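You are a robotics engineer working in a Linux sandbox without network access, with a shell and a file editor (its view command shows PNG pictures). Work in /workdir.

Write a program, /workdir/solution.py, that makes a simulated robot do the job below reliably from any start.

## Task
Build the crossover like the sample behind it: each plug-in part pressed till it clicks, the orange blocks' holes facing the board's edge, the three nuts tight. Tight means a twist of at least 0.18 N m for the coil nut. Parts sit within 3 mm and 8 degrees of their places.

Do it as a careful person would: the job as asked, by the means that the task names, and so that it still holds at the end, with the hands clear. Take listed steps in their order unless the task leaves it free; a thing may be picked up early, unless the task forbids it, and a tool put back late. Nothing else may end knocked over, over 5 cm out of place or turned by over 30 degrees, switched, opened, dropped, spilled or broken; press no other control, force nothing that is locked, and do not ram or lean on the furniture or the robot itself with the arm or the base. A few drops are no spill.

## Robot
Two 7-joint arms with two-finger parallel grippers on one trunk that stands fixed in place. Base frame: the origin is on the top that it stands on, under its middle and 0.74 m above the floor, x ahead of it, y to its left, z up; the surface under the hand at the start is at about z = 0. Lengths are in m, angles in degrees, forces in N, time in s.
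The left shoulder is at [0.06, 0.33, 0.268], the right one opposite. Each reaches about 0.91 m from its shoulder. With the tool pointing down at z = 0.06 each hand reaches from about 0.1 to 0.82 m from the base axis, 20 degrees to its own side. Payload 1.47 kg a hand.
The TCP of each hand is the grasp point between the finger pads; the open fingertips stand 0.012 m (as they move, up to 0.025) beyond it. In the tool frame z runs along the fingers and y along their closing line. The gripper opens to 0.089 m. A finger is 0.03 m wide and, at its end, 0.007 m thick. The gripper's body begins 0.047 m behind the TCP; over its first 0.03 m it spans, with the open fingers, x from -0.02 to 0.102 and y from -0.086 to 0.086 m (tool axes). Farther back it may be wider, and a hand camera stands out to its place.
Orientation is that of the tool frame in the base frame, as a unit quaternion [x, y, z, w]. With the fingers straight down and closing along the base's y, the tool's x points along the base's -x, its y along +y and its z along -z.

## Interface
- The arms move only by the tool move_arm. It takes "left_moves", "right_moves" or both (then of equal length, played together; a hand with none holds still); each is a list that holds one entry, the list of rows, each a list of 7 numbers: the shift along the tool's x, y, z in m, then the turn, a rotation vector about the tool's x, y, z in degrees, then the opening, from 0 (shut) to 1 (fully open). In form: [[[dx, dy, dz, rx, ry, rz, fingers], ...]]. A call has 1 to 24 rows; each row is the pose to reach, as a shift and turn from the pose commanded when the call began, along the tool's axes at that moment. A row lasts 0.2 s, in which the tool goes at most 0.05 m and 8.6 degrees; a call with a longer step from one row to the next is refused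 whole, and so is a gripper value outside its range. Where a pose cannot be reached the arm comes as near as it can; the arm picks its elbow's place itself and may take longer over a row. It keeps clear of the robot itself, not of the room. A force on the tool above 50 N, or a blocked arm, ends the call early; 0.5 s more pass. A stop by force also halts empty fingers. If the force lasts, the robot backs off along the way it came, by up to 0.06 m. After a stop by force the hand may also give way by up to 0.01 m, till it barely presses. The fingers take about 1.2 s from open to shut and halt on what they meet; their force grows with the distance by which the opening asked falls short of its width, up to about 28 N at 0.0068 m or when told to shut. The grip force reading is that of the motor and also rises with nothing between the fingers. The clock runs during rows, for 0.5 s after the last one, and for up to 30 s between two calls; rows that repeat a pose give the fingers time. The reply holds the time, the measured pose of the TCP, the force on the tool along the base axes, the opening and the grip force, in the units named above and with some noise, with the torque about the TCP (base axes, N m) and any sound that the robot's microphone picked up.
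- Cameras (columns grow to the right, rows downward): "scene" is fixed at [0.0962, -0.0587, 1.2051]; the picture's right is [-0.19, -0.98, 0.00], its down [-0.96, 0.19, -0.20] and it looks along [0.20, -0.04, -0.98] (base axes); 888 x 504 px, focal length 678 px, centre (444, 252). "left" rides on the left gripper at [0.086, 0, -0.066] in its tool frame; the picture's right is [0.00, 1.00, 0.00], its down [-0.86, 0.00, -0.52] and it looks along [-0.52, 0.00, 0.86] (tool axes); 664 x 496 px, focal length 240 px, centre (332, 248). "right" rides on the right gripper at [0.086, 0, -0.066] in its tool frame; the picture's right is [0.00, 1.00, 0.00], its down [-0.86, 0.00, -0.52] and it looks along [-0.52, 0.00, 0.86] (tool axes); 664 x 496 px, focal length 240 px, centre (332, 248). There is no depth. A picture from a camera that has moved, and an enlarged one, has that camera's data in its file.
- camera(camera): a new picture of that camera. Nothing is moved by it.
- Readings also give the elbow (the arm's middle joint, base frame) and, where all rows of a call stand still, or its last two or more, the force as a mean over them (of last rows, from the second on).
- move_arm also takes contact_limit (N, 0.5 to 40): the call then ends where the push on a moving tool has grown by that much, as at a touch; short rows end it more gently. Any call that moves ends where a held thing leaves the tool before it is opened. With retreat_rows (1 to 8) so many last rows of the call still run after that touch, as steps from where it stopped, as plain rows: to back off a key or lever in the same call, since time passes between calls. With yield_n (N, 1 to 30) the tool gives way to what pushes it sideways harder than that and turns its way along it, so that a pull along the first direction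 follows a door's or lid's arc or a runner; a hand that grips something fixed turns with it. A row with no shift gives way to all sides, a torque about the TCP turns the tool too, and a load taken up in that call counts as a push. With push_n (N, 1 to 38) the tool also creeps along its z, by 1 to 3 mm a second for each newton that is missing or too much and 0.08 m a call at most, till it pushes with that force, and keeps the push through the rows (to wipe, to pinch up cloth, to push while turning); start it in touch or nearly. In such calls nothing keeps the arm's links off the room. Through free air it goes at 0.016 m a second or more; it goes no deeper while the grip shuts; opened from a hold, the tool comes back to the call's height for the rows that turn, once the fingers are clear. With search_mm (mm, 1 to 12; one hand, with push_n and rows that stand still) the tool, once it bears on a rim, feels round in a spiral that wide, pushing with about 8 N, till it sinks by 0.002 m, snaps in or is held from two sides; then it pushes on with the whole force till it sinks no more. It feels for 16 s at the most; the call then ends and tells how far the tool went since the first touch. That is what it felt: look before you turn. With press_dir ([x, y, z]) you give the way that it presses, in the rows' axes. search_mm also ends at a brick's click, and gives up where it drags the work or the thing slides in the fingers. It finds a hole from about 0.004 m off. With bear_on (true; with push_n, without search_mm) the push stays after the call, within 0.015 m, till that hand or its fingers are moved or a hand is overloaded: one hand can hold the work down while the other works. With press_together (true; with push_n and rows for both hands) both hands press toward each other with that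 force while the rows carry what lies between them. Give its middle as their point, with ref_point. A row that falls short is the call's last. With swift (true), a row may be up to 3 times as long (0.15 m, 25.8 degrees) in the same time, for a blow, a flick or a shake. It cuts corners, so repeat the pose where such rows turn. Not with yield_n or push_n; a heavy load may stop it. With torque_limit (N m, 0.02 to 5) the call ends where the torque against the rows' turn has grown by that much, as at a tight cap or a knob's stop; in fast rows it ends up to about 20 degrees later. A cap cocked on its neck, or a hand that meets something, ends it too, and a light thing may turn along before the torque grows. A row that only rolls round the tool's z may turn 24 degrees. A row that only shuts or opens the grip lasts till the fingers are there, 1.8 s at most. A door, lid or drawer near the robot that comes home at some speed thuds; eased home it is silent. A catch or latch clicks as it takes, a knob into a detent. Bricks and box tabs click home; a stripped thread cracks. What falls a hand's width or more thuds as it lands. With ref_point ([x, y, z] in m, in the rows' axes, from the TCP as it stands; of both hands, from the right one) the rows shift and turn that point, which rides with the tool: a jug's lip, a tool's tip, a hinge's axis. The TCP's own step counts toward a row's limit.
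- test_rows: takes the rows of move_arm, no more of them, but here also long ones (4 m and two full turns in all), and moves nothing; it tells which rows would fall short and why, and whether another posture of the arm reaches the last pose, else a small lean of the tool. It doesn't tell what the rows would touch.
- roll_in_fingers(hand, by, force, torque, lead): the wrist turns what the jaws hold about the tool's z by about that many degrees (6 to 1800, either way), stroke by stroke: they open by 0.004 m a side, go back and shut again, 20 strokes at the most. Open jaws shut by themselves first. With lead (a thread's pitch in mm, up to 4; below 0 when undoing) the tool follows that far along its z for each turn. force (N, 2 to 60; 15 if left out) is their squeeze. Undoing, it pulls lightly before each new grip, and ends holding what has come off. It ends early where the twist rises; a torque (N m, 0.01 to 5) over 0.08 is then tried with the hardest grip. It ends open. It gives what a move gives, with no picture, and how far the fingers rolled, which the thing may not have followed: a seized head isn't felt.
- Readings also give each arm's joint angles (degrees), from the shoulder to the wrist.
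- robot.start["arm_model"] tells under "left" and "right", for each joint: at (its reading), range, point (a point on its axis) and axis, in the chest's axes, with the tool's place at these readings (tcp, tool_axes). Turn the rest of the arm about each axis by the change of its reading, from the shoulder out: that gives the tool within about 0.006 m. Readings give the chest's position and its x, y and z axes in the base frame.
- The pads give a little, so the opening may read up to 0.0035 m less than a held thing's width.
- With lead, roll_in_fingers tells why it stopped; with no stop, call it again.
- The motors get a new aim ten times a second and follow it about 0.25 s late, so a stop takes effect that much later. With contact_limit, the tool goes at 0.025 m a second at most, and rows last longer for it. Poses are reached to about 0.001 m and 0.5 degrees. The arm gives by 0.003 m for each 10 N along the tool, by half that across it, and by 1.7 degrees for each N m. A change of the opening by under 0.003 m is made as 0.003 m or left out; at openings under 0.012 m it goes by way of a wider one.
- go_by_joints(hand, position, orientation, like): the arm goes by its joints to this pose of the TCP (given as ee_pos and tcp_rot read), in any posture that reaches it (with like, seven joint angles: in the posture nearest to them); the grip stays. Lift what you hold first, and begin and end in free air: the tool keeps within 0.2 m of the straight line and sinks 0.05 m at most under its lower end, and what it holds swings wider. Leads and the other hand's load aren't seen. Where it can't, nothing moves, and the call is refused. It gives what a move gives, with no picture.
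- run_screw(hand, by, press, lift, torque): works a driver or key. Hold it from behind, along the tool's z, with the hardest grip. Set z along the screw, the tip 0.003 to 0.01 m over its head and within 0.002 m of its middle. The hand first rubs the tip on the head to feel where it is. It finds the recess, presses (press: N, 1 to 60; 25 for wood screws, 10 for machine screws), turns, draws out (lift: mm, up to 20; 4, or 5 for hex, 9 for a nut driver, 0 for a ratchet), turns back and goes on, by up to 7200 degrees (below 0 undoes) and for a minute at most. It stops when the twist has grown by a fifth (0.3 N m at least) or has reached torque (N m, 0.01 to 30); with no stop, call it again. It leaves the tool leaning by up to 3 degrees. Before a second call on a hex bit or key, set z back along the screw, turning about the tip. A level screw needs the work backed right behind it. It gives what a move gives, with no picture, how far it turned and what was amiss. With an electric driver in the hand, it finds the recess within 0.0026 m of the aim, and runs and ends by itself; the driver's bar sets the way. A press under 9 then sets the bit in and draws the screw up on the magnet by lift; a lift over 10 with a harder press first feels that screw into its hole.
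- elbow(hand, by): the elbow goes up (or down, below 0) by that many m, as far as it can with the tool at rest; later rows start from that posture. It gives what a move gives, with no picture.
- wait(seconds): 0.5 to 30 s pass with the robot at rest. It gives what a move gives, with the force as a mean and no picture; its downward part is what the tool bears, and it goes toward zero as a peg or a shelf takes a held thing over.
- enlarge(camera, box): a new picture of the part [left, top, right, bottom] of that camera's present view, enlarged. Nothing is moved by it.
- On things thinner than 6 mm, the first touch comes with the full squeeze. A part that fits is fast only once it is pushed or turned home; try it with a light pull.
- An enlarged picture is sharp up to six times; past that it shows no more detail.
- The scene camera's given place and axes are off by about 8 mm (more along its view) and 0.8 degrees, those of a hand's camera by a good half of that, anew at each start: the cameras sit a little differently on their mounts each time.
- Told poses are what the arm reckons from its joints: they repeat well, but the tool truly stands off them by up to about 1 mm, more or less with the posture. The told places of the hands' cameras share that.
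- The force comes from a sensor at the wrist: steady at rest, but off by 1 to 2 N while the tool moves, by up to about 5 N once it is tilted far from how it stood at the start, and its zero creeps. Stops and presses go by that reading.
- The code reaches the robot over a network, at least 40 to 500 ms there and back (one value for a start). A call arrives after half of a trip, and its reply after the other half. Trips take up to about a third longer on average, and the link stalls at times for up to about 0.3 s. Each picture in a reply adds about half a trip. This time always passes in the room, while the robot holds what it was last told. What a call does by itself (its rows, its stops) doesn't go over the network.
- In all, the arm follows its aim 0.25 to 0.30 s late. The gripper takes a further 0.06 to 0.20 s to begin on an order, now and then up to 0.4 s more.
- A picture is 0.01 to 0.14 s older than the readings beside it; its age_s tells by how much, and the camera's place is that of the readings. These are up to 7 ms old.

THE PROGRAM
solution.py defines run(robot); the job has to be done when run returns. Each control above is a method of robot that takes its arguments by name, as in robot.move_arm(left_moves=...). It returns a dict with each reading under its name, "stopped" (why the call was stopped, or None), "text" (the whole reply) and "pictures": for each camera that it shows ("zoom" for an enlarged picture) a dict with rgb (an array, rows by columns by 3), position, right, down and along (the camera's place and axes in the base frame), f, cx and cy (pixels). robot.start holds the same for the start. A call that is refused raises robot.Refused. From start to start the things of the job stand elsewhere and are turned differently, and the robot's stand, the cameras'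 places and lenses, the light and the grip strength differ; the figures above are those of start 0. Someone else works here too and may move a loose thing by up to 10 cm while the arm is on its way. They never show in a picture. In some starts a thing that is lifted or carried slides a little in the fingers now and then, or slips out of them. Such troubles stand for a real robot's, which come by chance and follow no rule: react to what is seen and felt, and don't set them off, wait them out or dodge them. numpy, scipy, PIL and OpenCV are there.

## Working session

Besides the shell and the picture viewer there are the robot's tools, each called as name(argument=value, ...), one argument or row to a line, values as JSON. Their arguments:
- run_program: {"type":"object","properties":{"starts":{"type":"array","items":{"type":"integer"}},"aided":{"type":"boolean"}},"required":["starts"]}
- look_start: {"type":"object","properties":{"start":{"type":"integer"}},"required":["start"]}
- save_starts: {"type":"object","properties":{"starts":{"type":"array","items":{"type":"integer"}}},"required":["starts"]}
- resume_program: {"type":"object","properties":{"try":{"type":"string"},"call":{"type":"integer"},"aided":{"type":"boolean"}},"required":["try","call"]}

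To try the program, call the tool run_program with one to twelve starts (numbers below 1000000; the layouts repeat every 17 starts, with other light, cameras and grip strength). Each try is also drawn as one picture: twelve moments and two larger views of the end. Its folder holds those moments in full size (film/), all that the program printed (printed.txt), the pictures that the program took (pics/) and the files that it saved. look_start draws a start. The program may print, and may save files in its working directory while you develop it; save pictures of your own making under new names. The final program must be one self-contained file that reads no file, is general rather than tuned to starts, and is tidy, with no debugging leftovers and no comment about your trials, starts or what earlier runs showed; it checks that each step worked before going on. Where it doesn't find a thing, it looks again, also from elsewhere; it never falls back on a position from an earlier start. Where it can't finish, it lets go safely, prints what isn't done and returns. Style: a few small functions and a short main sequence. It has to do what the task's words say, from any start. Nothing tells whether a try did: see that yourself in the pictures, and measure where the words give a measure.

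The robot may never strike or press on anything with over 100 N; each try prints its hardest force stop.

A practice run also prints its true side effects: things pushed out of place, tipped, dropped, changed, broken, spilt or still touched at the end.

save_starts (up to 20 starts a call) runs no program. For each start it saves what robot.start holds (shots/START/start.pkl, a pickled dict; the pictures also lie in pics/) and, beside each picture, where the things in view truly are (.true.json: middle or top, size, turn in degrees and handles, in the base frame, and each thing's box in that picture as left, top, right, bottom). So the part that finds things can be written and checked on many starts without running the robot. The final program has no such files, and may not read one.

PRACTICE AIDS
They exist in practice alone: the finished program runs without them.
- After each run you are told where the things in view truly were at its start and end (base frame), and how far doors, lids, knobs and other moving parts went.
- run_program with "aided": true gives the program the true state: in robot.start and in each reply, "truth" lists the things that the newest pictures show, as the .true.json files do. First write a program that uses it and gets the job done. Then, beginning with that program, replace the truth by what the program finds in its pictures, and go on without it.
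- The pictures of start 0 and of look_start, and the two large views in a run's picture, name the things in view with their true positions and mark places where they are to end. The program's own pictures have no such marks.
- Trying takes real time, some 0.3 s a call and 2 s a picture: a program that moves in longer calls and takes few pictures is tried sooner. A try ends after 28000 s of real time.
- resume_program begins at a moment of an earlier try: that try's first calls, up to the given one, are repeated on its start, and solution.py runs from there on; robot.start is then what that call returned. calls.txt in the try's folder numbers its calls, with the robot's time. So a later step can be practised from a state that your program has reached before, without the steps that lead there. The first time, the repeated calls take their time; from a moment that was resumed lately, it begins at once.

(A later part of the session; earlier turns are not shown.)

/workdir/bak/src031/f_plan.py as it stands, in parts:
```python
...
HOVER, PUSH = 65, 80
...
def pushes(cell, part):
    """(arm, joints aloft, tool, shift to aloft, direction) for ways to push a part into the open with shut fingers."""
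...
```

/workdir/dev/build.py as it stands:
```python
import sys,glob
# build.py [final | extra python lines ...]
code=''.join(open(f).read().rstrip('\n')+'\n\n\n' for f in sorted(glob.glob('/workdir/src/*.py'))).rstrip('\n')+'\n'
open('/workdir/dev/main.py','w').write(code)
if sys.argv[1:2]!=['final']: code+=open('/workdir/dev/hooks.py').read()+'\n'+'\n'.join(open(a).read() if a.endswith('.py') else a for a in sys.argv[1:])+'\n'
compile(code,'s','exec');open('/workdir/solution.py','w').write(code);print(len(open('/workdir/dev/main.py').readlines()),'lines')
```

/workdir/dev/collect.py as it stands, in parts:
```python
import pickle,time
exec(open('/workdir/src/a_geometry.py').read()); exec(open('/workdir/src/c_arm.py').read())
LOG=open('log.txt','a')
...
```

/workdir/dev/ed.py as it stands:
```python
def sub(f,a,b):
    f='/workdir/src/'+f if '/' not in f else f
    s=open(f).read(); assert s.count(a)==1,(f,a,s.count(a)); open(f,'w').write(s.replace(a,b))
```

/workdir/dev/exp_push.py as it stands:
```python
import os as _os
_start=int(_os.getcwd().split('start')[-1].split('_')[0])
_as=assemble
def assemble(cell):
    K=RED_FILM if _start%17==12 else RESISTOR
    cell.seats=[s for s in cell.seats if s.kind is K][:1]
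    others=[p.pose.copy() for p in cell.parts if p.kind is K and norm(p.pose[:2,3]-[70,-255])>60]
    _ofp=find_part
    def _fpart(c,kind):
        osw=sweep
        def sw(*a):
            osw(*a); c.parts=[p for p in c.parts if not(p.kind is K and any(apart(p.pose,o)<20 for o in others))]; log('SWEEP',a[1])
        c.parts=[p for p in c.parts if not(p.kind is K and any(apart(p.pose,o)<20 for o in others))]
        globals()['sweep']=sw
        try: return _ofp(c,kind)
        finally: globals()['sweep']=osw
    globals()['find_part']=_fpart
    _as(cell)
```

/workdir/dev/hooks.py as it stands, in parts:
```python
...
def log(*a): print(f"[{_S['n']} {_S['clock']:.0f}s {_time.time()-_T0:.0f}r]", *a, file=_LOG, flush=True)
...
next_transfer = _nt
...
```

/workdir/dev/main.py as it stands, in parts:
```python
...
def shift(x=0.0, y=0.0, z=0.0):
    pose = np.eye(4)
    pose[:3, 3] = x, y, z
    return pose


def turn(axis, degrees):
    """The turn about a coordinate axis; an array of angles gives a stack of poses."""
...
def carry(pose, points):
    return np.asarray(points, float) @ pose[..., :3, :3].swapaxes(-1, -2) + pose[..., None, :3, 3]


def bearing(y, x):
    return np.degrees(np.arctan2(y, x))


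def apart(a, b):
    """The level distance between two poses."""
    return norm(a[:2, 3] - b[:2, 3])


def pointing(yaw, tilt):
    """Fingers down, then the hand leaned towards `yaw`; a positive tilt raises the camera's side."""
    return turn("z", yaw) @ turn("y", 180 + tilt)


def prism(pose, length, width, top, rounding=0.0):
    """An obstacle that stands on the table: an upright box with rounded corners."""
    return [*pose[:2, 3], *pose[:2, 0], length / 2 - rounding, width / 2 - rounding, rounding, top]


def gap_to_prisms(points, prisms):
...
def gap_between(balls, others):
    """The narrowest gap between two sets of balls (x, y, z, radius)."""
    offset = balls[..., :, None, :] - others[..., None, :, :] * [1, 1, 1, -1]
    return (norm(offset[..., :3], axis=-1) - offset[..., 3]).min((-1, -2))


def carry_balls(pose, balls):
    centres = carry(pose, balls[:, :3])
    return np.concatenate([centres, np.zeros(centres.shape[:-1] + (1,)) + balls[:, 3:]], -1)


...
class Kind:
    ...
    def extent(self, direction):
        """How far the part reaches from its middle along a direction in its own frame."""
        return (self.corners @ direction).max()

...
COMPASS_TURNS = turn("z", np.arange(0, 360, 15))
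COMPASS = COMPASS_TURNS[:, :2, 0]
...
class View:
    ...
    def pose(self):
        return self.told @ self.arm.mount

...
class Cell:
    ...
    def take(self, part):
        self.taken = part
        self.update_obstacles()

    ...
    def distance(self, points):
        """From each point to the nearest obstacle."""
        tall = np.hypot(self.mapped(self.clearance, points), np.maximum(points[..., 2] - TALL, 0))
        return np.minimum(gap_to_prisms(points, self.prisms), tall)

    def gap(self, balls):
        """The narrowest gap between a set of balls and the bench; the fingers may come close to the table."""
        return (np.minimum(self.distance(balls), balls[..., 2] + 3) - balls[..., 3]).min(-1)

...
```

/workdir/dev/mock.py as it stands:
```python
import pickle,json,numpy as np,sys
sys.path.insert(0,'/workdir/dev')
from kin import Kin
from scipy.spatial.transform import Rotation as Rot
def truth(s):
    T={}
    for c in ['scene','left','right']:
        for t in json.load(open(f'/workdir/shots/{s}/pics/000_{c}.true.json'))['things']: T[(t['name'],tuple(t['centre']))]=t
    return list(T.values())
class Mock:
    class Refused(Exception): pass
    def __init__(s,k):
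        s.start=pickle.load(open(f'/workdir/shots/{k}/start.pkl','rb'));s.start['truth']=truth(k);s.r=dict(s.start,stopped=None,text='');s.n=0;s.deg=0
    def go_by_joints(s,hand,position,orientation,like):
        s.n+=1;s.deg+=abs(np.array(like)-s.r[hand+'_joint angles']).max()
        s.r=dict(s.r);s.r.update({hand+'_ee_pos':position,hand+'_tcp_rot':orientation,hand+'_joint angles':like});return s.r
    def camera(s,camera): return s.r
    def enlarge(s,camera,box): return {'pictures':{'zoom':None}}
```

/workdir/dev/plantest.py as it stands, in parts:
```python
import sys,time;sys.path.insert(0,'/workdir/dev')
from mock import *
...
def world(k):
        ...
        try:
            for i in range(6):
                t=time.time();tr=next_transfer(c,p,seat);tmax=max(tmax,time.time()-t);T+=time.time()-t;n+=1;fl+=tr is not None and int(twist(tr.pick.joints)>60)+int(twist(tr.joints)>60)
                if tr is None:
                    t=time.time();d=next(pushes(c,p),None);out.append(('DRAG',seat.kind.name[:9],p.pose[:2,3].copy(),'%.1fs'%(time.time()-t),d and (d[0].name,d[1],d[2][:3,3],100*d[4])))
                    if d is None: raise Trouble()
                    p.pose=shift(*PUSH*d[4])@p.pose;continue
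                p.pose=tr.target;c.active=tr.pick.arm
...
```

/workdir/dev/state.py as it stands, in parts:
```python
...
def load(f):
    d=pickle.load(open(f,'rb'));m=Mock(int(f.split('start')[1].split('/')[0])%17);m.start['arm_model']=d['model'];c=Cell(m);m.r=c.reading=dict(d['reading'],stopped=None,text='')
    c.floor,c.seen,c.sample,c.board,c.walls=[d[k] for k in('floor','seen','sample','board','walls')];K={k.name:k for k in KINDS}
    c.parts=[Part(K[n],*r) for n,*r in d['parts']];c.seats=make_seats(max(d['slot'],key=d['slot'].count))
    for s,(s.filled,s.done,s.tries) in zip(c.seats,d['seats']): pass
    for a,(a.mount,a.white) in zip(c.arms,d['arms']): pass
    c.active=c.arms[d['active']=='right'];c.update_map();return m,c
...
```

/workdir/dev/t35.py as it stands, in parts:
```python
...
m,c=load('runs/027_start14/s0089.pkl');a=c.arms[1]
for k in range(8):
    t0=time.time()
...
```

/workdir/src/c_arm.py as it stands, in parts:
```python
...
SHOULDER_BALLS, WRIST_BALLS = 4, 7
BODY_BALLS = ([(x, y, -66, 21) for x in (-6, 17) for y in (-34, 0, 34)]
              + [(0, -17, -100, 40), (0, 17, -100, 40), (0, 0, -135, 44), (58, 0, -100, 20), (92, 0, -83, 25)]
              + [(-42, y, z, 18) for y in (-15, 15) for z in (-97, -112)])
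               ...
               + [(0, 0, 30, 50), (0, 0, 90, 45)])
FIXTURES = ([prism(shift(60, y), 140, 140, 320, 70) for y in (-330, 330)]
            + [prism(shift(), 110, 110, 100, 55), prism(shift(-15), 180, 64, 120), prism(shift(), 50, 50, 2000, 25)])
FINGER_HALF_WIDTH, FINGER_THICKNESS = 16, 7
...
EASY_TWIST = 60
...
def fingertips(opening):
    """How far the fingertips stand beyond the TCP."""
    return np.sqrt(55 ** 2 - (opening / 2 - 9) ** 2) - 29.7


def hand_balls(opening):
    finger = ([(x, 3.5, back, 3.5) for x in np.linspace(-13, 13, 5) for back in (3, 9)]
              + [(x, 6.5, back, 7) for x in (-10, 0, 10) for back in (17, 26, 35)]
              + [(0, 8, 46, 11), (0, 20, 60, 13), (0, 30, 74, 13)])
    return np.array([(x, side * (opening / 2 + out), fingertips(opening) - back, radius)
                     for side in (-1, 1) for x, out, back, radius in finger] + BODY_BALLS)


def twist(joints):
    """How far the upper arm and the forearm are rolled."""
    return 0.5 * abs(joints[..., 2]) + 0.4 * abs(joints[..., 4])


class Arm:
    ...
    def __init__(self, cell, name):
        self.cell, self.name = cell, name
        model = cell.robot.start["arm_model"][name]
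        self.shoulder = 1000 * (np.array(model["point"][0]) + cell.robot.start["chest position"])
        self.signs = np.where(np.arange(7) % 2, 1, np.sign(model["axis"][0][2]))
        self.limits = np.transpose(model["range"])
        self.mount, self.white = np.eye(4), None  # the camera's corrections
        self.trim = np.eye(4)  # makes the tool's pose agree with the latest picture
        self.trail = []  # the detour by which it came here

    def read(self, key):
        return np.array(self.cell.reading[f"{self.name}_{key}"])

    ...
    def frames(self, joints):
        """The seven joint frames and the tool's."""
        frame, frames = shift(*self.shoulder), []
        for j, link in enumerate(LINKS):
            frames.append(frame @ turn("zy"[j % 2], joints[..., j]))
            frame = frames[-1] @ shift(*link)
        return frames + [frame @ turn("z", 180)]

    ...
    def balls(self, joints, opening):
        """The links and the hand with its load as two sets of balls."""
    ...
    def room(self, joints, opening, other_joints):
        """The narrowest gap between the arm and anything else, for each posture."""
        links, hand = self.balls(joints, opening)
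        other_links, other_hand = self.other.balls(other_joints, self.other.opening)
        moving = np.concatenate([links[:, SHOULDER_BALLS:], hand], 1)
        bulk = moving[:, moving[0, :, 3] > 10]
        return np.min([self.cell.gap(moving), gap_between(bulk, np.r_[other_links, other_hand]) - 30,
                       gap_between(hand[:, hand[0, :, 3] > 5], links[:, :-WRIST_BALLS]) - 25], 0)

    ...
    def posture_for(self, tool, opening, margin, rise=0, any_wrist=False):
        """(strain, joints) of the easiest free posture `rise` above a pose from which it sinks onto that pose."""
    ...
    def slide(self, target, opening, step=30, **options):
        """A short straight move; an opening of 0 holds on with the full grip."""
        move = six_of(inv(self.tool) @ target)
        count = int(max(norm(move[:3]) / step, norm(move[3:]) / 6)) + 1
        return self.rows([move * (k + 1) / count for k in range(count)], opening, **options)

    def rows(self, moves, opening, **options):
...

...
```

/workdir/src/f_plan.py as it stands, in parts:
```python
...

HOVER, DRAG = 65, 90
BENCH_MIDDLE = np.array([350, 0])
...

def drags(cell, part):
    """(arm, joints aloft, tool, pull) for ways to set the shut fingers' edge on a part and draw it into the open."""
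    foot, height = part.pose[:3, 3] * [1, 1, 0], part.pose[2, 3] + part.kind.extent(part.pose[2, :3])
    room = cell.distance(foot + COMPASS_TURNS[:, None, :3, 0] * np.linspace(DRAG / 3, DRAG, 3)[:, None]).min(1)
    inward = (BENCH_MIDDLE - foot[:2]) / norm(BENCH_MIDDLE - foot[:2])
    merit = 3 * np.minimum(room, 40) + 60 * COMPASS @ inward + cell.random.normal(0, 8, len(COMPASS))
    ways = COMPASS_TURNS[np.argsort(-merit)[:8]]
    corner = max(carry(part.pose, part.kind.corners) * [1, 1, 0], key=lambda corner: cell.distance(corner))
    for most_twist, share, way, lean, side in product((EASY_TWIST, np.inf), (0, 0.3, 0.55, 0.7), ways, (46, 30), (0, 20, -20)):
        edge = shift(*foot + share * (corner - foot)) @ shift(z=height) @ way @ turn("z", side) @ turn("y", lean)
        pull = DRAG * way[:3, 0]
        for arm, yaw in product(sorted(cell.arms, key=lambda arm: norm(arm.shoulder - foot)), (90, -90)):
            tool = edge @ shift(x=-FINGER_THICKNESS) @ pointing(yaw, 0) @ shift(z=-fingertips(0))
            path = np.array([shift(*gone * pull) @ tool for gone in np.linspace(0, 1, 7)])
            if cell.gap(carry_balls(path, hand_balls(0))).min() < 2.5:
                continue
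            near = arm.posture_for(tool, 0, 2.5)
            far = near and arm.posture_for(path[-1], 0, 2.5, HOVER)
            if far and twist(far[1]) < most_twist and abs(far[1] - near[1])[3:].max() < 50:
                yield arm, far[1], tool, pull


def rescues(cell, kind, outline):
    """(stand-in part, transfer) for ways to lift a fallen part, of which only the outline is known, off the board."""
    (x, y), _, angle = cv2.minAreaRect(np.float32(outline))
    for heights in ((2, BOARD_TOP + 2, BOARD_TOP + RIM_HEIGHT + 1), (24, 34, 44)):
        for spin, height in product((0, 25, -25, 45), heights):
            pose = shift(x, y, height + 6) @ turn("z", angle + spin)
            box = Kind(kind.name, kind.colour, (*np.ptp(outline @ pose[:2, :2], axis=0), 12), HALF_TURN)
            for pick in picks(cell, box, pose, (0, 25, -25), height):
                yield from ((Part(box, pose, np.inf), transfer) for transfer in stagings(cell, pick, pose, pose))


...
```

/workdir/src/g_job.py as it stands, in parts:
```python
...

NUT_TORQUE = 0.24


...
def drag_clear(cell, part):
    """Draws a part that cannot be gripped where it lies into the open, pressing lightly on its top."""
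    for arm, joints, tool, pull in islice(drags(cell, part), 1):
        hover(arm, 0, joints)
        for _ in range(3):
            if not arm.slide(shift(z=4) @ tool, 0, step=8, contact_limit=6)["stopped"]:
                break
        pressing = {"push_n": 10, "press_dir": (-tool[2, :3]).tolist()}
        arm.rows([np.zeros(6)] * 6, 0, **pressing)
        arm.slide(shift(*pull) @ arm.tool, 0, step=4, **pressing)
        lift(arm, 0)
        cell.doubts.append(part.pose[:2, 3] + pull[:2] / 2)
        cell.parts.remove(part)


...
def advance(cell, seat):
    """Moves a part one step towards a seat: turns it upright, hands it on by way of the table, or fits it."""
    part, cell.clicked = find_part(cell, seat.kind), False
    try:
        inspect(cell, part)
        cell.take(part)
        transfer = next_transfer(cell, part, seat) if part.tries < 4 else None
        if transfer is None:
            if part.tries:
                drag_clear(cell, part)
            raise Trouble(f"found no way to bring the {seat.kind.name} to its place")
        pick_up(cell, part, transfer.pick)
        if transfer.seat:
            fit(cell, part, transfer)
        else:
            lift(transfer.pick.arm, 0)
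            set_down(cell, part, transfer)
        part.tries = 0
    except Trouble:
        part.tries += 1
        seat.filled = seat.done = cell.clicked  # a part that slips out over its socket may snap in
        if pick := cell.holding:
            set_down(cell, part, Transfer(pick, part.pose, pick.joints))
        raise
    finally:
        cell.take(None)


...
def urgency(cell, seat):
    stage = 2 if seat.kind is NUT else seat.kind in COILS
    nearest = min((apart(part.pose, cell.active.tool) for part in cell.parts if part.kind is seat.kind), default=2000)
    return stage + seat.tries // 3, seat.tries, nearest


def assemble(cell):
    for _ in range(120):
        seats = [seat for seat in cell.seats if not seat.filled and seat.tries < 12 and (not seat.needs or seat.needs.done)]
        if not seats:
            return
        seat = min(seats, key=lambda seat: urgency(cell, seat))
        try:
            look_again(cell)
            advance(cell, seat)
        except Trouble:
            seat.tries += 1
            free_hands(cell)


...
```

```bash
cd /workdir; cat > dev/t44.py <<'E'
from state import *
import re
m,c=load(sorted(glob.glob('runs/032_start14/s0*.pkl'))[0])
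def info(a,q,op=35):
    links,hand=a.balls(q,op);out=[]
    def g(A,B):
        d=norm(A[:,None,:3]-B[None,:,:3],axis=-1)-A[:,None,3]-B[None,:,3];i,j=np.unravel_index(d.argmin(),d.shape);return d.min(),i,j
    big=hand[hand[:,3]>5]
    d,i,j=g(big,links[:-WRIST_BALLS]);out.append(f'hand-link {d:.0f} ({i-len(big)},{j})')
    d=gap_to_prisms(big,FIXTURES[:2])-big[:,3];out.append(f'hand-base {d.min():.0f} ({d.argmin()-len(big)})');hb=d.min()
    L=links[6:];d=gap_to_prisms(L,FIXTURES[:2])-L[:,3];out.append(f'link-base {d.min():.0f} ({d.argmin()+6})')
    d,i,j=g(links[9:],links[:4]);out.append(f'fore-upper {d:.0f} ({i+9},{j})')
    A=np.r_[links[4:],big];d=gap_to_prisms(A,FIXTURES[2:])-A[:,3];out.append(f'mast {d.min():.0f} ({d.argmin()+4})')
    return hb,' '.join(out)
seen=set();acc=[]
for f in sorted(glob.glob('runs/02[4-9]*/log.txt')+glob.glob('runs/03*/log.txt')):
    T=open(f).read().split('\n')
    for n,l in enumerate(T):
        if 'REFUSED go_by' in l and 'no way' in l:
            d=eval(l[l.index('{'):]);best=None
            for a in c.arms:
                q=np.array(d['like'])*a.signs;e=norm(a.frames(q)[7][:3,3]-1e3*np.array(d['position']))
                if e<15: best=a,q
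            if best is None: continue
            key=tuple((best[1]/12).round())
            if key in seen: continue
            seen.add(key);print('R',f[5:16],best[0].name[0],best[1].round(),d['position'],info(*best)[1])
        mm=re.search(r'plan [\d.]+s (\w+) .* q \[(.*?)\] \[(.*?)\]',l)
        if mm and not any('REFUSED' in x for x in T[n+1:n+3]):
            a=c.arms[mm[1]=='right'];q=np.array(mm[2].split(),float);acc.append((*info(a,q),a.name[0],q,f[5:16]))
for h,s,n,q,f in sorted(acc,key=lambda e:e[0])[:10]: print('A',f,n,q,s)
E
python dev/t44.py | cut -c1-200
```

```text
R 024_start19 l [-42.  16.   4.  59.  38.  69. -59.] [0.63, 0.03, 0.59] hand-link 178 (-7,10) hand-base 551 (-3) link-base 168 (6) fore-upper 165 (9,3) mast 175 (5)
R 024_start19 l [ -65.   67.    1.   44.  -19.   43. -144.] [0.38, -0.42, 0.1] hand-link 191 (-7,10) hand-base 195 (-9) link-base 167 (6) fore-upper 163 (9,3) mast 76 (5)
R 024_start35 r [ -17.  -19.    3.  160.   31.   44. -117.] [0.36, -0.34, 0.1] hand-link 190 (-7,10) hand-base 167 (-28) link-base 82 (12) fore-upper 66 (9,3) mast 192 (5)
R 025_start12 l [ -49.   23.  -39.  125. -103.   16.   48.] [0.07, -0.24, 0.1] hand-link 188 (-7,10) hand-base -6 (-21) link-base 101 (17) fore-upper 121 (9,3) mast 16 (12)
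R 026_start38 r [  24.  -26.  -93.  155.   -7.   83. -153.] [0.14, -0.4, 0.09] hand-link 118 (-5,0) hand-base 10 (-33) link-base 118 (10) fore-upper 76 (9,3) mast 295 (4)
R 026_start38 r [  24.  -29.  -85.  156.  -11.   83. -153.] [0.15, -0.4, 0.09] hand-link 109 (-5,0) hand-base 14 (-33) link-base 114 (10) fore-upper 74 (9,3) mast 302 (4)
R 026_start39 l [-60. -28.  49. 156. -97. -23.  22.] [0.45, 0.36, 0.15] hand-link 157 (-7,10) hand-base 193 (-7) link-base 66 (12) fore-upper 73 (9,3) mast 320 (12)
R 026_start44 r [ 23.  -7. -25. 154.  52.  63. 126.] [0.33, -0.18, 0.11] hand-link 166 (-5,0) hand-base 115 (-5) link-base 99 (11) fore-upper 77 (9,3) mast 231 (5)
R 026_start45 r [ 79.  -4. -85. 134. 112. -25. -84.] [0.49, -0.53, 0.19] hand-link 154 (-7,10) hand-base 274 (-7) link-base 177 (11) fore-upper 108 (9,3) mast 247 (5)
R 026_start45 r [ 67. -28. -53. 142.  96. -20.  -1.] [0.53, -0.35, 0.24] hand-link 160 (-7,10) hand-base 259 (-7) link-base 132 (12) fore-upper 96 (9,3) mast 336 (5)
R 029_start31 r [ -86.   69. -102.  157.   42.  107.  -36.] [-0.06, -0.33, 0.1] hand-link 131 (-3,10) hand-base 21 (-27) link-base 88 (12) fore-upper 73 (9,3) mast 218 (41)
R 029_start31 r [ 129.   82. -131.  160.   44.  125.  -43.] [0.16, -0.22, 0.17] hand-link 99 (-3,10) hand-base 39 (-2) link-base 73 (17) fore-upper 67 (9,3) mast 27 (5)
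R 029_start31 r [ 127.   70. -126.  153.   47.  129.  -40.] [0.16, -0.17, 0.2] hand-link 89 (-3,10) hand-base 73 (-2) link-base 103 (12) fore-upper 80 (9,3) mast 21 (5)
R 029_start31 r [ 127.   73. -123.  150.   45.  129.  -50.] [0.16, -0.18, 0.19] hand-link 93 (-3,10) hand-base 78 (-2) link-base 114 (12) fore-upper 83 (9,3) mast 21 (5)
R 029_start31 r [ 138.  103. -128.  161.   42.  118.  -78.] [0.18, -0.26, 0.17] hand-link 113 (-4,0) hand-base 37 (-4) link-base 69 (12) fore-upper 66 (9,3) mast 15 (9)
R 029_start31 r [ 138.   95. -126.  161.   42.  125.  -71.] [0.15, -0.24, 0.16] hand-link 103 (-9,10) hand-base 31 (-2) link-base 66 (17) fore-upper 65 (9,3) mast 21 (9)
R 029_start31 r [ 138.   95. -129.  161.   40.  126.  -67.] [0.14, -0.24, 0.17] hand-link 101 (-2,0) hand-base 25 (-2) link-base 61 (17) fore-upper 66 (9,3) mast 23 (9)
R 029_start31 r [-139.   58. -108.  158.   37.   92.  138.] [0.01, -0.19, 0.1] hand-link 102 (-5,0) hand-base 22 (-5) link-base 87 (12) fore-upper 71 (9,3) mast 14 (16)
R 029_start31 r [-139.   60. -104.  156.   37.   92.  137.] [0.01, -0.19, 0.1] hand-link 110 (-5,0) hand-base 29 (-5) link-base 95 (12) fore-upper 74 (9,3) mast 22 (16)
R 029_start38 l [ -63.   66.   -3.   46.  -15.   41. -144.] [0.38, -0.42, 0.1] hand-link 191 (-7,10) hand-base 196 (-9) link-base 167 (6) fore-upper 164 (9,3) mast 82 (5)
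R 029_start46 r [ 139.   98. -130.  161.   44.  122.  -39.] [0.17, -0.23, 0.17] hand-link 103 (-3,10) hand-base 39 (-2) link-base 69 (12) fore-upper 66 (9,3) mast 23 (9)
R 029_start46 r [ 138.   94. -129.  159.   45.  124.  -40.] [0.16, -0.22, 0.17] hand-link 99 (-3,10) hand-base 45 (-2) link-base 74 (12) fore-upper 68 (9,3) mast 21 (9)
R 029_start46 r [ 34. -25.  81. 118.   4.  65.  98.] [-0.13, 0.09, 0.25] hand-link 181 (-7,10) hand-base 179 (-5) link-base 182 (6) fore-upper 129 (9,3) mast 58 (12)
R 029_start46 r [ 42. -30.  80. 120.   6.  78. 102.] [-0.14, 0.0, 0.23] hand-link 171 (-7,10) hand-base 252 (-5) link-base 177 (6) fore-upper 126 (9,3) mast 51 (52)
R 029_start46 r [ 42. -31.  60.  81.  -4.  41.  90.] [-0.23, 0.13, 0.74] hand-link 191 (-7,10) hand-base 473 (-21) link-base 180 (6) fore-upper 159 (9,3) mast 115 (52)
R 029_start46 r [ 41. -31.  59.  78.  -3.  38.  88.] [-0.23, 0.12, 0.78] hand-link 191 (-7,10) hand-base 507 (-16) link-base 180 (6) fore-upper 160 (9,3) mast 107 (52)
R 029_start46 r [ 98.  38.  88.  87. -33.  34.  33.] [-0.61, -0.17, 0.5] hand-link 191 (-7,10) hand-base 526 (-1) link-base 157 (6) fore-upper 156 (9,3) mast 28 (6)
R 029_start46 r [ 39.   9.  96. 116. -57.  95.  30.] [-0.06, 0.1, 0.31] hand-link 151 (-1,10) hand-base 162 (-21) link-base 173 (6) fore-upper 131 (9,3) mast 62 (8)
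R 029_start46 r [ 53. -19.  60.  79.  -1.  92.  86.] [-0.18, 0.06, 0.54] hand-link 156 (-7,10) hand-base 343 (-33) link-base 191 (6) fore-upper 160 (9,3) mast 76 (52)
R 029_start46 r [ 56. -28.  52.  74.  -2.  67. 106.] [-0.22, 0.06, 0.72] hand-link 180 (-7,10) hand-base 485 (-21) link-base 184 (6) fore-upper 162 (9,3) mast 78 (52)
R 029_start46 r [ 53. -25.  59.  83.  -0.  79. 100.] [-0.21, 0.07, 0.57] hand-link 170 (-7,10) hand-base 374 (-21) link-base 186 (6) fore-upper 158 (9,3) mast 90 (52)
R 029_start46 r [ 43. -24.  55.  79.  -2.  91.  71.] [-0.09, 0.08, 0.57] hand-link 157 (-7,10) hand-base 318 (-33) link-base 188 (6) fore-upper 160 (9,3) mast 35 (47)
R 029_start46 r [ 59. -30.  42.  75.  10. 100.  84.] [-0.15, -0.02, 0.61] hand-link 146 (-7,10) hand-base 388 (-16) link-base 181 (6) fore-upper 162 (9,3) mast 32 (52)
R 029_start46 r [ 74. -17.  50.  79.  -4. 100.  77.] [-0.2, -0.01, 0.54] hand-link 146 (-7,10) hand-base 370 (-27) link-base 191 (6) fore-upper 160 (9,3) mast 97 (52)
R 030_start29 r [ 138.   94. -131.  159.   45.  123.  -42.] [0.17, -0.21, 0.17] hand-link 102 (-3,10) hand-base 45 (-2) link-base 76 (17) fore-upper 68 (9,3) mast 24 (9)
R 030_start29 r [-123.  -17.  -76.   45.   35.  100.  -32.] [-0.3, -0.22, 0.78] hand-link 142 (-3,10) hand-base 510 (-4) link-base 168 (6) fore-upper 164 (9,3) mast 35 (12)
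R 030_start29 l [-135.  -10.  -12.   40.   26.   96. -130.] [-0.16, 0.07, 0.83] hand-link 151 (-7,10) hand-base 527 (-5) link-base 188 (6) fore-upper 162 (9,3) mast 80 (52)
R 030_start29 l [-125.  -13.  -13.   41.   25.   98. -132.] [-0.11, 0.07, 0.83] hand-link 148 (-7,10) hand-base 517 (-5) link-base 188 (6) fore-upper 162 (9,3) mast 77 (36)
R 030_start29 r [-45. -27. -79.  67.  52. 129. -58.] [-0.07, -0.57, 0.67] hand-link 95 (-9,10) hand-base 378 (-39) link-base 161 (6) fore-upper 164 (9,3) mast 175 (4)
R 030_start29 r [ -47.  -25. -104.   72.   75.  127.  -58.] [-0.2, -0.55, 0.68] hand-link 100 (-9,10) hand-base 420 (-4) link-base 160 (6) fore-upper 163 (9,3) mast 153 (6)
R 030_start29 l [-135.   35.    3.   67.   38.   66.  -35.] [-0.32, -0.27, 0.31] hand-link 180 (-7,10) hand-base 277 (-39) link-base 158 (6) fore-upper 164 (9,3) mast 39 (7)
R 030_start29 l [-133.   37.   -8.   75.   43.   54.  -25.] [-0.42, -0.21, 0.23] hand-link 187 (-7,10) hand-base 383 (-28) link-base 157 (6) fore-upper 162 (9,3) mast 50 (7)
R 030_start29 l [-137.   42.   14.   74.   25.   65.  -40.] [-0.25, -0.26, 0.17] hand-link 181 (-7,10) hand-base 219 (-33) link-base 157 (6) fore-upper 162 (9,3) mast 36 (7)
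R 030_start29 l [-134.   41.   -3.   78.   37.   54.  -27.] [-0.38, -0.21, 0.15] hand-link 187 (-7,10) hand-base 349 (-28) link-base 156 (6) fore-upper 161 (9,3) mast 48 (7)
R 030_start29 l [-133.   40.  -12.   80.   43.   49.  -21.] [-0.45, -0.17, 0.16] hand-link 189 (-7,10) hand-base 424 (-28) link-base 156 (6) fore-upper 160 (9,3) mast 55 (6)
R 030_start29 l [-130.   37.   -5.   81.   44.   57.  -24.] [-0.33, -0.24, 0.18] hand-link 186 (-7,10) hand-base 295 (-39) link-base 157 (6) fore-upper 159 (9,3) mast 28 (7)
R 030_start29 l [-126.   32.   -9.   75.   56.   43.  -11.] [-0.39, -0.28, 0.33] hand-link 190 (-7,10) hand-base 336 (-4) link-base 158 (6) fore-upper 162 (9,3) mast 20 (7)
R 030_start48 r [-121.   85.  -83.  151.   38.  105.  108.] [0.01, -0.23, 0.09] hand-link 118 (-5,0) hand-base 12 (-21) link-base 125 (17) fore-upper 83 (9,3) mast 99 (48)
R 030_start48 r [-139.   53. -105.  153.   34.   94.  135.] [-0.02, -0.19, 0.11] hand-link 122 (-5,0) hand-base 44 (-5) link-base 114 (12) fore-upper 80 (9,3) mast 26 (16)
R 030_start48 r [-138.   56. -107.  154.   38.   94.  134.] [-0.02, -0.19, 0.11] hand-link 119 (-5,0) hand-base 40 (-5) link-base 104 (12) fore-upper 77 (9,3) mast 24 (16)
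R 030_start48 r [-138.   57. -104.  154.   36.   91.  140.] [-0.01, -0.18, 0.1] hand-link 124 (-5,0) hand-base 44 (-5) link-base 107 (12) fore-upper 78 (9,3) mast 27 (16)
R 030_start63 r [ 137.  102. -129.  159.   45.  126.  -45.] [0.17, -0.22, 0.17] hand-link 98 (-3,10) hand-base 43 (-2) link-base 72 (12) fore-upper 68 (9,3) mast 13 (9)
R 030_start63 r [ 137.   95. -126.  158.   44.  126.  -47.] [0.15, -0.22, 0.16] hand-link 97 (-3,10) hand-base 44 (-2) link-base 80 (12) fore-upper 70 (9,3) mast 12 (9)
R 030_start63 r [ 135.   94. -127.  158.   46.  130.  -53.] [0.15, -0.2, 0.17] hand-link 93 (-3,10) hand-base 45 (-2) link-base 77 (12) fore-upper 70 (9,3) mast 15 (8)
R 030_start63 r [ 138.   95. -130.  159.   45.  133.  -45.] [0.13, -0.2, 0.17] hand-link 83 (-3,10) hand-base 39 (-2) link-base 70 (17) fore-upper 69 (9,3) mast 21 (9)
R 030_start63 l [-132.   15.   11.   56.  -46.   83.   55.] [-0.4, -0.07, 0.6] hand-link 166 (-7,10) hand-base 457 (-3) link-base 169 (6) fore-upper 165 (9,3) mast 55 (11)
R 030_start63 l [-132.   19.    0.   60.  -47.   85.   63.] [-0.47, 0.01, 0.53] hand-link 164 (-7,10) hand-base 492 (-3) link-base 166 (6) fore-upper 165 (9,3) mast 64 (8)
R 030_start63 l [-139.   44.   25.   77.  -48.  103.   87.] [-0.34, -0.02, 0.15] hand-link 142 (-7,10) hand-base 312 (-7) link-base 157 (6) fore-upper 161 (9,3) mast 34 (7)
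R 030_start63 l [-134.   33.    5.   70.  -47.   95.   78.] [-0.45, 0.02, 0.29] hand-link 152 (-7,10) hand-base 419 (-7) link-base 158 (6) fore-upper 163 (9,3) mast 37 (7)
R 030_start63 l [-138.   47.   48.   71.  -24.   87.   42.] [-0.1, -0.23, 0.17] hand-link 162 (-7,10) hand-base 64 (-28) link-base 87 (17) fore-upper 163 (9,3) mast 16 (7)
R 030_start63 l [-139.   39.   26.   70.  -31.   90.   52.] [-0.31, -0.13, 0.19] hand-link 158 (-7,10) hand-base 260 (-3) link-base 158 (6) fore-upper 163 (9,3) mast 31 (7)
R 030_start63 l [-139.   35.   16.   69.  -34.   92.   57.] [-0.39, -0.06, 0.24] hand-link 156 (-7,10) hand-base 355 (-3) link-base 158 (6) fore-upper 163 (9,3) mast 44 (7)
R 030_start63 l [-136.   38.   30.   66.  -28.   89.   47.] [-0.26, -0.19, 0.23] hand-link 160 (-7,10) hand-base 210 (-3) link-base 158 (6) fore-upper 164 (9,3) mast 23 (7)
R 030_start63 l [-136.   36.   20.   65.  -32.   86.   52.] [-0.36, -0.14, 0.26] hand-link 163 (-7,10) hand-base 298 (-3) link-base 158 (6) fore-upper 164 (9,3) mast 30 (7)
R 030_start63 l [-126.   16.    3.   50.  -30.   81.   47.] [-0.37, -0.1, 0.6] hand-link 168 (-7,10) hand-base 448 (-4) link-base 168 (6) fore-upper 165 (9,3) mast 46 (11)
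R 030_start63 l [-130.   25.    4.   57.  -32.   82.   52.] [-0.42, -0.1, 0.45] hand-link 167 (-7,10) hand-base 398 (-3) link-base 162 (6) fore-upper 165 (9,3) mast 39 (8)
R 030_start63 r [ 82. -31.  34. 151.  10.  84.  82.] [-0.03, -0.15, 0.17] hand-link 83 (-16,0) hand-base 96 (-16) link-base 142 (10) fore-upper 83 (9,3) mast 32 (16)
R 031_start63 r [ 94.  64. -87. 151.  43. 115. 141.] [0.15, -0.27, 0.09] hand-link 108 (-5,10) hand-base 6 (-33) link-base 116 (17) fore-upper 82 (9,3) mast 4 (5)
R 031_start63 r [  86.  -21.  -90.  157.   -1.   82. -156.] [0.15, -0.27, 0.09] hand-link 113 (-5,0) hand-base 7 (-33) link-base 111 (10) fore-upper 73 (9,3) mast 222 (36)
R 031_start63 r [  85.  -28.  -72.  159.  -10.   80. -155.] [0.15, -0.26, 0.09] hand-link 96 (-5,0) hand-base 18 (-33) link-base 103 (10) fore-upper 69 (9,3) mast 196 (41)
R 031_start63 r [  86.  -21.  -90.  157.   -1.   81. -156.] [0.15, -0.27, 0.09] hand-link 114 (-5,0) hand-base 8 (-33) link-base 111 (10) fore-upper 73 (9,3) mast 222 (36)
R 032_start12 r [ 87. -55.  -8. 160. -20.  97. -62.] [0.16, -0.22, 0.21] hand-link 83 (-28,0) hand-base 27 (-28) link-base 79 (17) fore-upper 67 (9,3) mast 105 (15)
R 032_start12 r [ 62.  -0.  16. 140. -31.  77. 150.] [0.23, -0.09, 0.13] hand-link 171 (-7,10) hand-base 181 (-16) link-base 169 (10) fore-upper 99 (9,3) mast 55 (14)
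R 032_start14 r [ 100.  -23.  -83.  160.    0.   79. -153.] [0.11, -0.24, 0.09] hand-link 100 (-5,0) hand-base 3 (-33) link-base 98 (10) fore-upper 66 (9,3) mast 159 (41)
R 032_start31 r [ 104.  -39.  -92.  158.  -13.   83. -141.] [0.12, -0.24, 0.09] hand-link 107 (-5,0) hand-base 3 (-33) link-base 109 (10) fore-upper 71 (9,3) mast 170 (41)
R 032_start31 r [ 104.  -46.  -93.  157.  -18.   85. -135.] [0.12, -0.24, 0.09] hand-link 107 (-5,0) hand-base 3 (-33) link-base 111 (17) fore-upper 72 (9,3) mast 170 (41)
R 032_start31 r [ 103.  -58.  -95.  156.  -25.   89. -126.] [0.12, -0.24, 0.09] hand-link 107 (-5,0) hand-base 3 (-33) link-base 111 (17) fore-upper 73 (9,3) mast 170 (41)
A 026_start42 l [-74.  28.  -4. 108. -18.  28.  45.] hand-link 191 (-7,10) hand-base 2 (-5) link-base 52 (17) fore-upper 139 (9,3) mast 62 (9)
A 026_start48 r [  38.  -55.  -95.  150.  -37.  106. -144.] hand-link 119 (-5,0) hand-base 9 (-21) link-base 127 (17) fore-upper 84 (9,3) mast 356 (36)
A 026_start48 r [  38.  -55.  -95.  150.  -37.  106. -144.] hand-link 119 (-5,0) hand-base 9 (-21) link-base 127 (17) fore-upper 84 (9,3) mast 356 (36)
A 032_start14 r [  81.  -41.  -65.  166.  -13.   77. -138.] hand-link 74 (-5,0) hand-base 13 (-33) link-base 78 (10) fore-upper 56 (9,3) mast 161 (41)
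A 026_start36 r [ 47.  92. -97. 158.  46. 108. 105.] hand-link 91 (-5,0) hand-base 15 (-5) link-base 82 (12) fore-upper 70 (9,3) mast 184 (4)
A 026_start44 l [-73.  15.  -6. 120.   2.  44.  18.] hand-link 190 (-7,10) hand-base 19 (-5) link-base 77 (16) fore-upper 126 (9,3) mast 53 (10)
A 024_start19 r [ 47.  92. -97. 157.  46. 108. 105.] hand-link 96 (-5,0) hand-base 20 (-5) link-base 87 (12) fore-upper 72 (9,3) mast 184 (4)
A 029_start27 l [-70.  16.  -9. 120.   3.  45.  18.] hand-link 190 (-7,10) hand-base 21 (-5) link-base 78 (16) fore-upper 126 (9,3) mast 57 (10)
A 027_start27 l [-71.  16.  -8. 120.   3.  45.  18.] hand-link 190 (-7,10) hand-base 21 (-5) link-base 78 (16) fore-upper 126 (9,3) mast 56 (10)
A 026_start38 r [   4.  -44.  -74.  160.  -21.   82. -138.] hand-link 95 (-5,0) hand-base 23 (-5) link-base 99 (10) fore-upper 67 (9,3) mast 280 (4)
```

```bash
cd /workdir; cat > /tmp/e.py <<'E'
import sys,os;sys.path.insert(0,'/workdir/dev');os.chdir('/workdir/dev')
from ed import sub
s=open('/workdir/src/f_plan.py').read()
a=s.index('def drags');b=s.index('def rescues')
new='''def drags(cell, part):
    """(arm, joints aloft, tool, pull) for ways to set the shut fingers' edge on a part and draw it into the open."""
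    foot, height = part.pose[:3, 3] * [1, 1, 0], part.pose[2, 3] + part.kind.extent(part.pose[2, :3])
    room = cell.distance(foot + COMPASS_TURNS[:, None, :3, 0] * np.linspace(DRAG / 2, DRAG + 15, 4)[:, None])
    inward = (BENCH_MIDDLE - foot[:2]) / norm(BENCH_MIDDLE - foot[:2])
    merit = np.minimum(room, 45).sum(1) + 60 * COMPASS @ inward + cell.random.normal(0, 5, len(COMPASS))
    ways = [COMPASS_TURNS[i] for i in np.argsort(-merit) if room[i].min() > 18][:6]
    freest = max(carry(part.pose, part.kind.corners) * [1, 1, 0], key=cell.distance) - foot
    for most_twist, share, way in product((EASY_TWIST, np.inf), (-0.4, 0, 0.3, 0.55, 0.7), ways):
        pull, arms = DRAG * way[:3, 0], sorted(cell.arms, key=lambda arm: norm(arm.shoulder - foot))
        for lean, aside, arm, yaw in product((46, 30), (0, 20, -20), arms, (90, -90)):
            edge = shift(*foot + share * freest) @ shift(z=height) @ way @ turn("z", aside) @ turn("y", lean)
            tool = edge @ shift(x=-FINGER_THICKNESS) @ pointing(yaw, 0) @ shift(z=-fingertips(0))
            path = np.array([shift(*gone * pull - [0, 0, 2]) @ tool for gone in np.linspace(0, 1, 7)])
            near = cell.gap(carry_balls(path, hand_balls(0))).min() > 2.5 and arm.posture_for(tool, 0, 2.5)
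            far = near and arm.posture_for(path[-1], 0, 2.5, HOVER)
            if far and twist(far[1]) < most_twist and abs(far[1] - near[1])[3:].max() < 50:
                yield arm, far[1], tool, pull


'''
s=s[:a]+new+s[b:]
s=s.replace('HOVER, DRAG = 65, 90','HOVER, DRAG = 65, 65')
open('/workdir/src/f_plan.py','w').write(s)
sub('g_job.py','''        pressing = {"push_n": 10, "press_dir": (-tool[2, :3]).tolist()}
        arm.rows([np.zeros(6)] * 6, 0, **pressing)
        arm.slide(shift(*pull) @ arm.tool, 0, step=4, **pressing)
''','''        arm.rows([np.zeros(6)] * 6, 0, push_n=10, press_dir=(-tool[2, :3]).tolist())
        if abs(arm.tool[2, 3] - tool[2, 3]) < 5:
            arm.slide(shift(*pull) @ arm.tool, 0, step=4)
''')
sub('g_job.py','seat.tries < 12','seat.tries < 16')
sub('c_arm.py','''FIXTURES = ([prism(shift(60, y), 140, 140, 320, 70) for y in (-330, 330)]
            + [prism(shift(), 110, 110, 100, 55), prism(shift(-15), 180, 64, 120), prism(shift(), 50, 50, 2000, 25)])''',
'''BASES = [prism(shift(60, y), 140, 140, 320, 70) for y in (-330, 330)]
MAST = [prism(shift(), 110, 110, 100, 55), prism(shift(-15), 180, 64, 120), prism(shift(), 50, 50, 2000, 25)]
FIXTURES = BASES + MAST''')
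sub('c_arm.py','''        return np.min([self.cell.gap(moving), gap_between(bulk, np.r_[other_links, other_hand]) - 30,
                       gap_between(hand[:, hand[0, :, 3] > 5], links[:, :-WRIST_BALLS]) - 25], 0)''',
'''        fingers = hand[:, :-len(BODY_BALLS)]
        off_bases = gap_to_prisms(fingers, BASES) - fingers[..., 3] - 22 * (fingers[..., 2].min(1, keepdims=True) > 45)
        return np.min([self.cell.gap(moving), gap_between(bulk, np.r_[other_links, other_hand]) - 30,
                       gap_between(hand[:, hand[0, :, 3] > 5], links[:, :-WRIST_BALLS]) - 25, off_bases.min(1)], 0)''')
s=open('/workdir/dev/plantest.py').read()
s=s.replace("d=next(pushes(c,p),None)","d=next(drags(c,p),None)").replace("d and (d[0].name,d[1],d[2][:3,3],100*d[4])","d and (d[0].name,d[3])").replace("shift(*PUSH*d[4])","shift(*0.45*d[3])").replace("range(6)","range(8)")
open('/workdir/dev/plantest.py','w').write(s)
E
python /tmp/e.py; python dev/build.py dev/exp_push.py; nproc; (for k in "0 1 2 3" "4 5 6 7" "8 9 10 11" "12 13" "14 15 16"; do timeout 560 python dev/plantest.py $k > /tmp/pt_${k// /_}.txt 2>&1 & done; wait); cat /tmp/pt_*.txt | sort -n | cut -c1-420
```

```text
1562 lines
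2
0 n 31 flipped 0 t 65 max 3.9 ('DRAG', 'terminal ', array([ 107., -243.]), '12.2s', ('left', array([-56.,  32.,   0.]))) ('DRAG', 'terminal ', array([  82., -228.]), '0.1s', ('right', array([46., 46.,  0.])))
1 n 27 flipped 0 t 59 max 9.0
2 n 28 flipped 0 t 44 max 3.5
3 n 26 flipped 0 t 33 max 6.0
4 n 30 flipped 0 t 65 max 8.4
5 n 25 flipped 0 t 61 max 6.8
6 n 30 flipped 0 t 52 max 6.4
7 n 29 flipped 0 t 35 max 3.9
8 n 30 flipped 0 t 52 max 3.6
9 n 27 flipped 0 t 54 max 8.1
10 n 28 flipped 0 t 55 max 5.9
11 n 28 flipped 1 t 50 max 10.0
12 n 34 flipped 0 t 65 max 5.9 ('DRAG', 'red film ', array([  62., -248.]), '0.9s', ('right', array([46., 46.,  0.]))) ('DRAG', 'red film ', array([  83., -227.]), '0.1s', ('right', array([46., 46.,  0.])))
13 n 27 flipped 0 t 70 max 7.2
14 n 28 flipped 0 t 45 max 3.1 ('DRAG', 'power res', array([  77., -259.]), '1.4s', ('right', array([17., 63.,  0.]))) ('DRAG', 'power res', array([  85., -231.]), '0.1s', ('right', array([17., 63.,  0.])))
15 n 31 flipped 0 t 83 max 11.3 ('DRAG', 'small coi', array([ 87., 226.]), '0.2s', ('left', array([ 46., -46.,   0.])))
16 n 28 flipped 0 t 43 max 2.8
```

```bash
cd /workdir; cat > dev/t45.py <<'E'
from plantest import *
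import plantest
for k,xy in ((0,(107,-243)),(15,(87,226))):
    m,c=world(k);p=min(c.parts,key=lambda p:norm(p.pose[:2,3]-xy));seat=next(s for s in c.seats if s.kind is p.kind)
    print(k,'board',c.board[:2,3],bearing(c.board[1,0],c.board[0,0]).round(),[(q.kind.name[:5],q.pose[:2,3]) for q in c.parts if apart(q.pose,p.pose)<130],p.pose[:3,:3].round(1).tolist())
    for alone in (0,1):
        if alone: c.parts=[p]
        c.take(p)
        for far in (0,1):
            keep=list(BASES)
            if far: BASES[:]=[prism(shift(-3000),1,1,1)]
            r=next_transfer(c,p,seat);BASES[:]=keep
            if r:
                h=r.pick.arm.balls(r.pick.joints,r.pick.opening)[1][:-len(BODY_BALLS)]
                print('  alone',alone,'nomargin',far,r.pick.arm.name,r.pick.flip,r.pick.joints,'gap',(gap_to_prisms(h,BASES)-h[:,3]).min().round())
            else: print('  alone',alone,'nomargin',far,None,[(d[0].name,d[3]) for d in islice(drags(c,p),1)])
E
python dev/t45.py
```

```text
0 board [ 253. -121.] -89.0 [('large', array([ 107., -129.])), ('termi', array([ 107., -243.]))] [[0.0, 1.0, 0.0], [-1.0, 0.0, 0.0], [0.0, 0.0, 1.0]]
  alone 0 nomargin 0 None [('left', array([-56.,  32.,   0.]))]
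  alone 0 nomargin 1 right False [ 101.  -27.  -87.  159.   -4.   80. -150.] gap 2.0
  alone 1 nomargin 0 None [('right', array([ 0., 65.,  0.]))]
  alone 1 nomargin 1 right False [ 101.  -27.  -87.  159.   -4.   80. -150.] gap 2.0
15 board [272.  83.] -98.0 [('small', array([ 87., 226.]))] [[-0.4, 0.9, 0.0], [-0.9, -0.4, 0.0], [0.0, 0.0, 1.0]]
  alone 0 nomargin 0 right False [  51.   20.   21.  131.  100.   42. -147.] gap 31.0
  alone 0 nomargin 1 left False [-120.  -42.   64.  163.   22.   82.  144.] gap 12.0
  alone 1 nomargin 0 right False [  51.   20.   21.  131.  100.   42. -147.] gap 31.0
  alone 1 nomargin 1 left False [-120.  -42.   64.  163.   22.   82.  144.] gap 12.0
```

```bash
cd /workdir; ls -d runs/*_start{0,17,34,15,32} | tr '\n' ' '; echo; for d in $(ls -d runs/02*_start{0,17,34} 2>/dev/null); do grep -A2 "inspected \[ *10[5-9]\.[0-9] *-24" $d/log.txt | cut -c1-200 | head -8; done
```

```text
runs/003_start0 runs/004_start0 runs/005_start0 runs/006_start0 runs/007_start0 runs/008_start0 runs/009_start0 runs/010_start0 runs/011_start0 runs/012_start0 runs/013_start0 runs/014_start17 runs/015_start17 runs/016_start0 runs/016_start17 runs/016_start34 runs/017_start32 runs/018_start17 runs/019_start17 runs/020_start17 runs/021_start17 runs/022_start17 
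[145 246s 249r] inspected [ 106.5 -242.1   11. ] x-88.8 top[0. 0. 1.] flips 0 [('terminal ', array([ 0.5, -0.9,  0. ]), -88.0, 0)]
[145 246s 250r] plan 0.8s right SHIFT tilt 20 w 24/40 to [260.  80.] q [116. -40. -65. 163. 156. -51.  78.]
[153 263s 264r] REFUSED go_by_joints it found no way there; nothing moved {'position': [0.11, -0.24, 0.1], 'like': [116.45, -40.43, -64.82, 162.73, 155.79, -51.14, 78.0]}ls: cannot access 'runs/*_start15': No such file or directory
grep: runs/021_start17/log.txt: No such file or directory
grep: runs/022_start17/log.txt: No such file or directory
```

```bash
cd /workdir/dev; python - <<'E'
from ed import sub
sub('g_job.py','''            if part.tries:
                drag_clear(cell, part)
''','''            if seat.tries >= PATIENCE:
                drag_clear(cell, part)
            seat.tries = max(seat.tries, PATIENCE - 1)  # first clear away what lies around it
''')
sub('g_job.py','NUT_TORQUE = 0.24','NUT_TORQUE = 0.24\nPATIENCE = 3  # the tries after which a seat waits for the next stage of the job')
sub('g_job.py','seat.tries // 3','min(seat.tries // PATIENCE, 2)')
E
cd ..; python dev/build.py; python -c "print([(s,s%17) for s in (51,52,80,81,82,83,84,44,68,97,99,66)])"
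```

```text
1564 lines
[(51, 0), (52, 1), (80, 12), (81, 13), (82, 14), (83, 15), (84, 16), (44, 10), (68, 0), (97, 12), (99, 14), (66, 15)]
```

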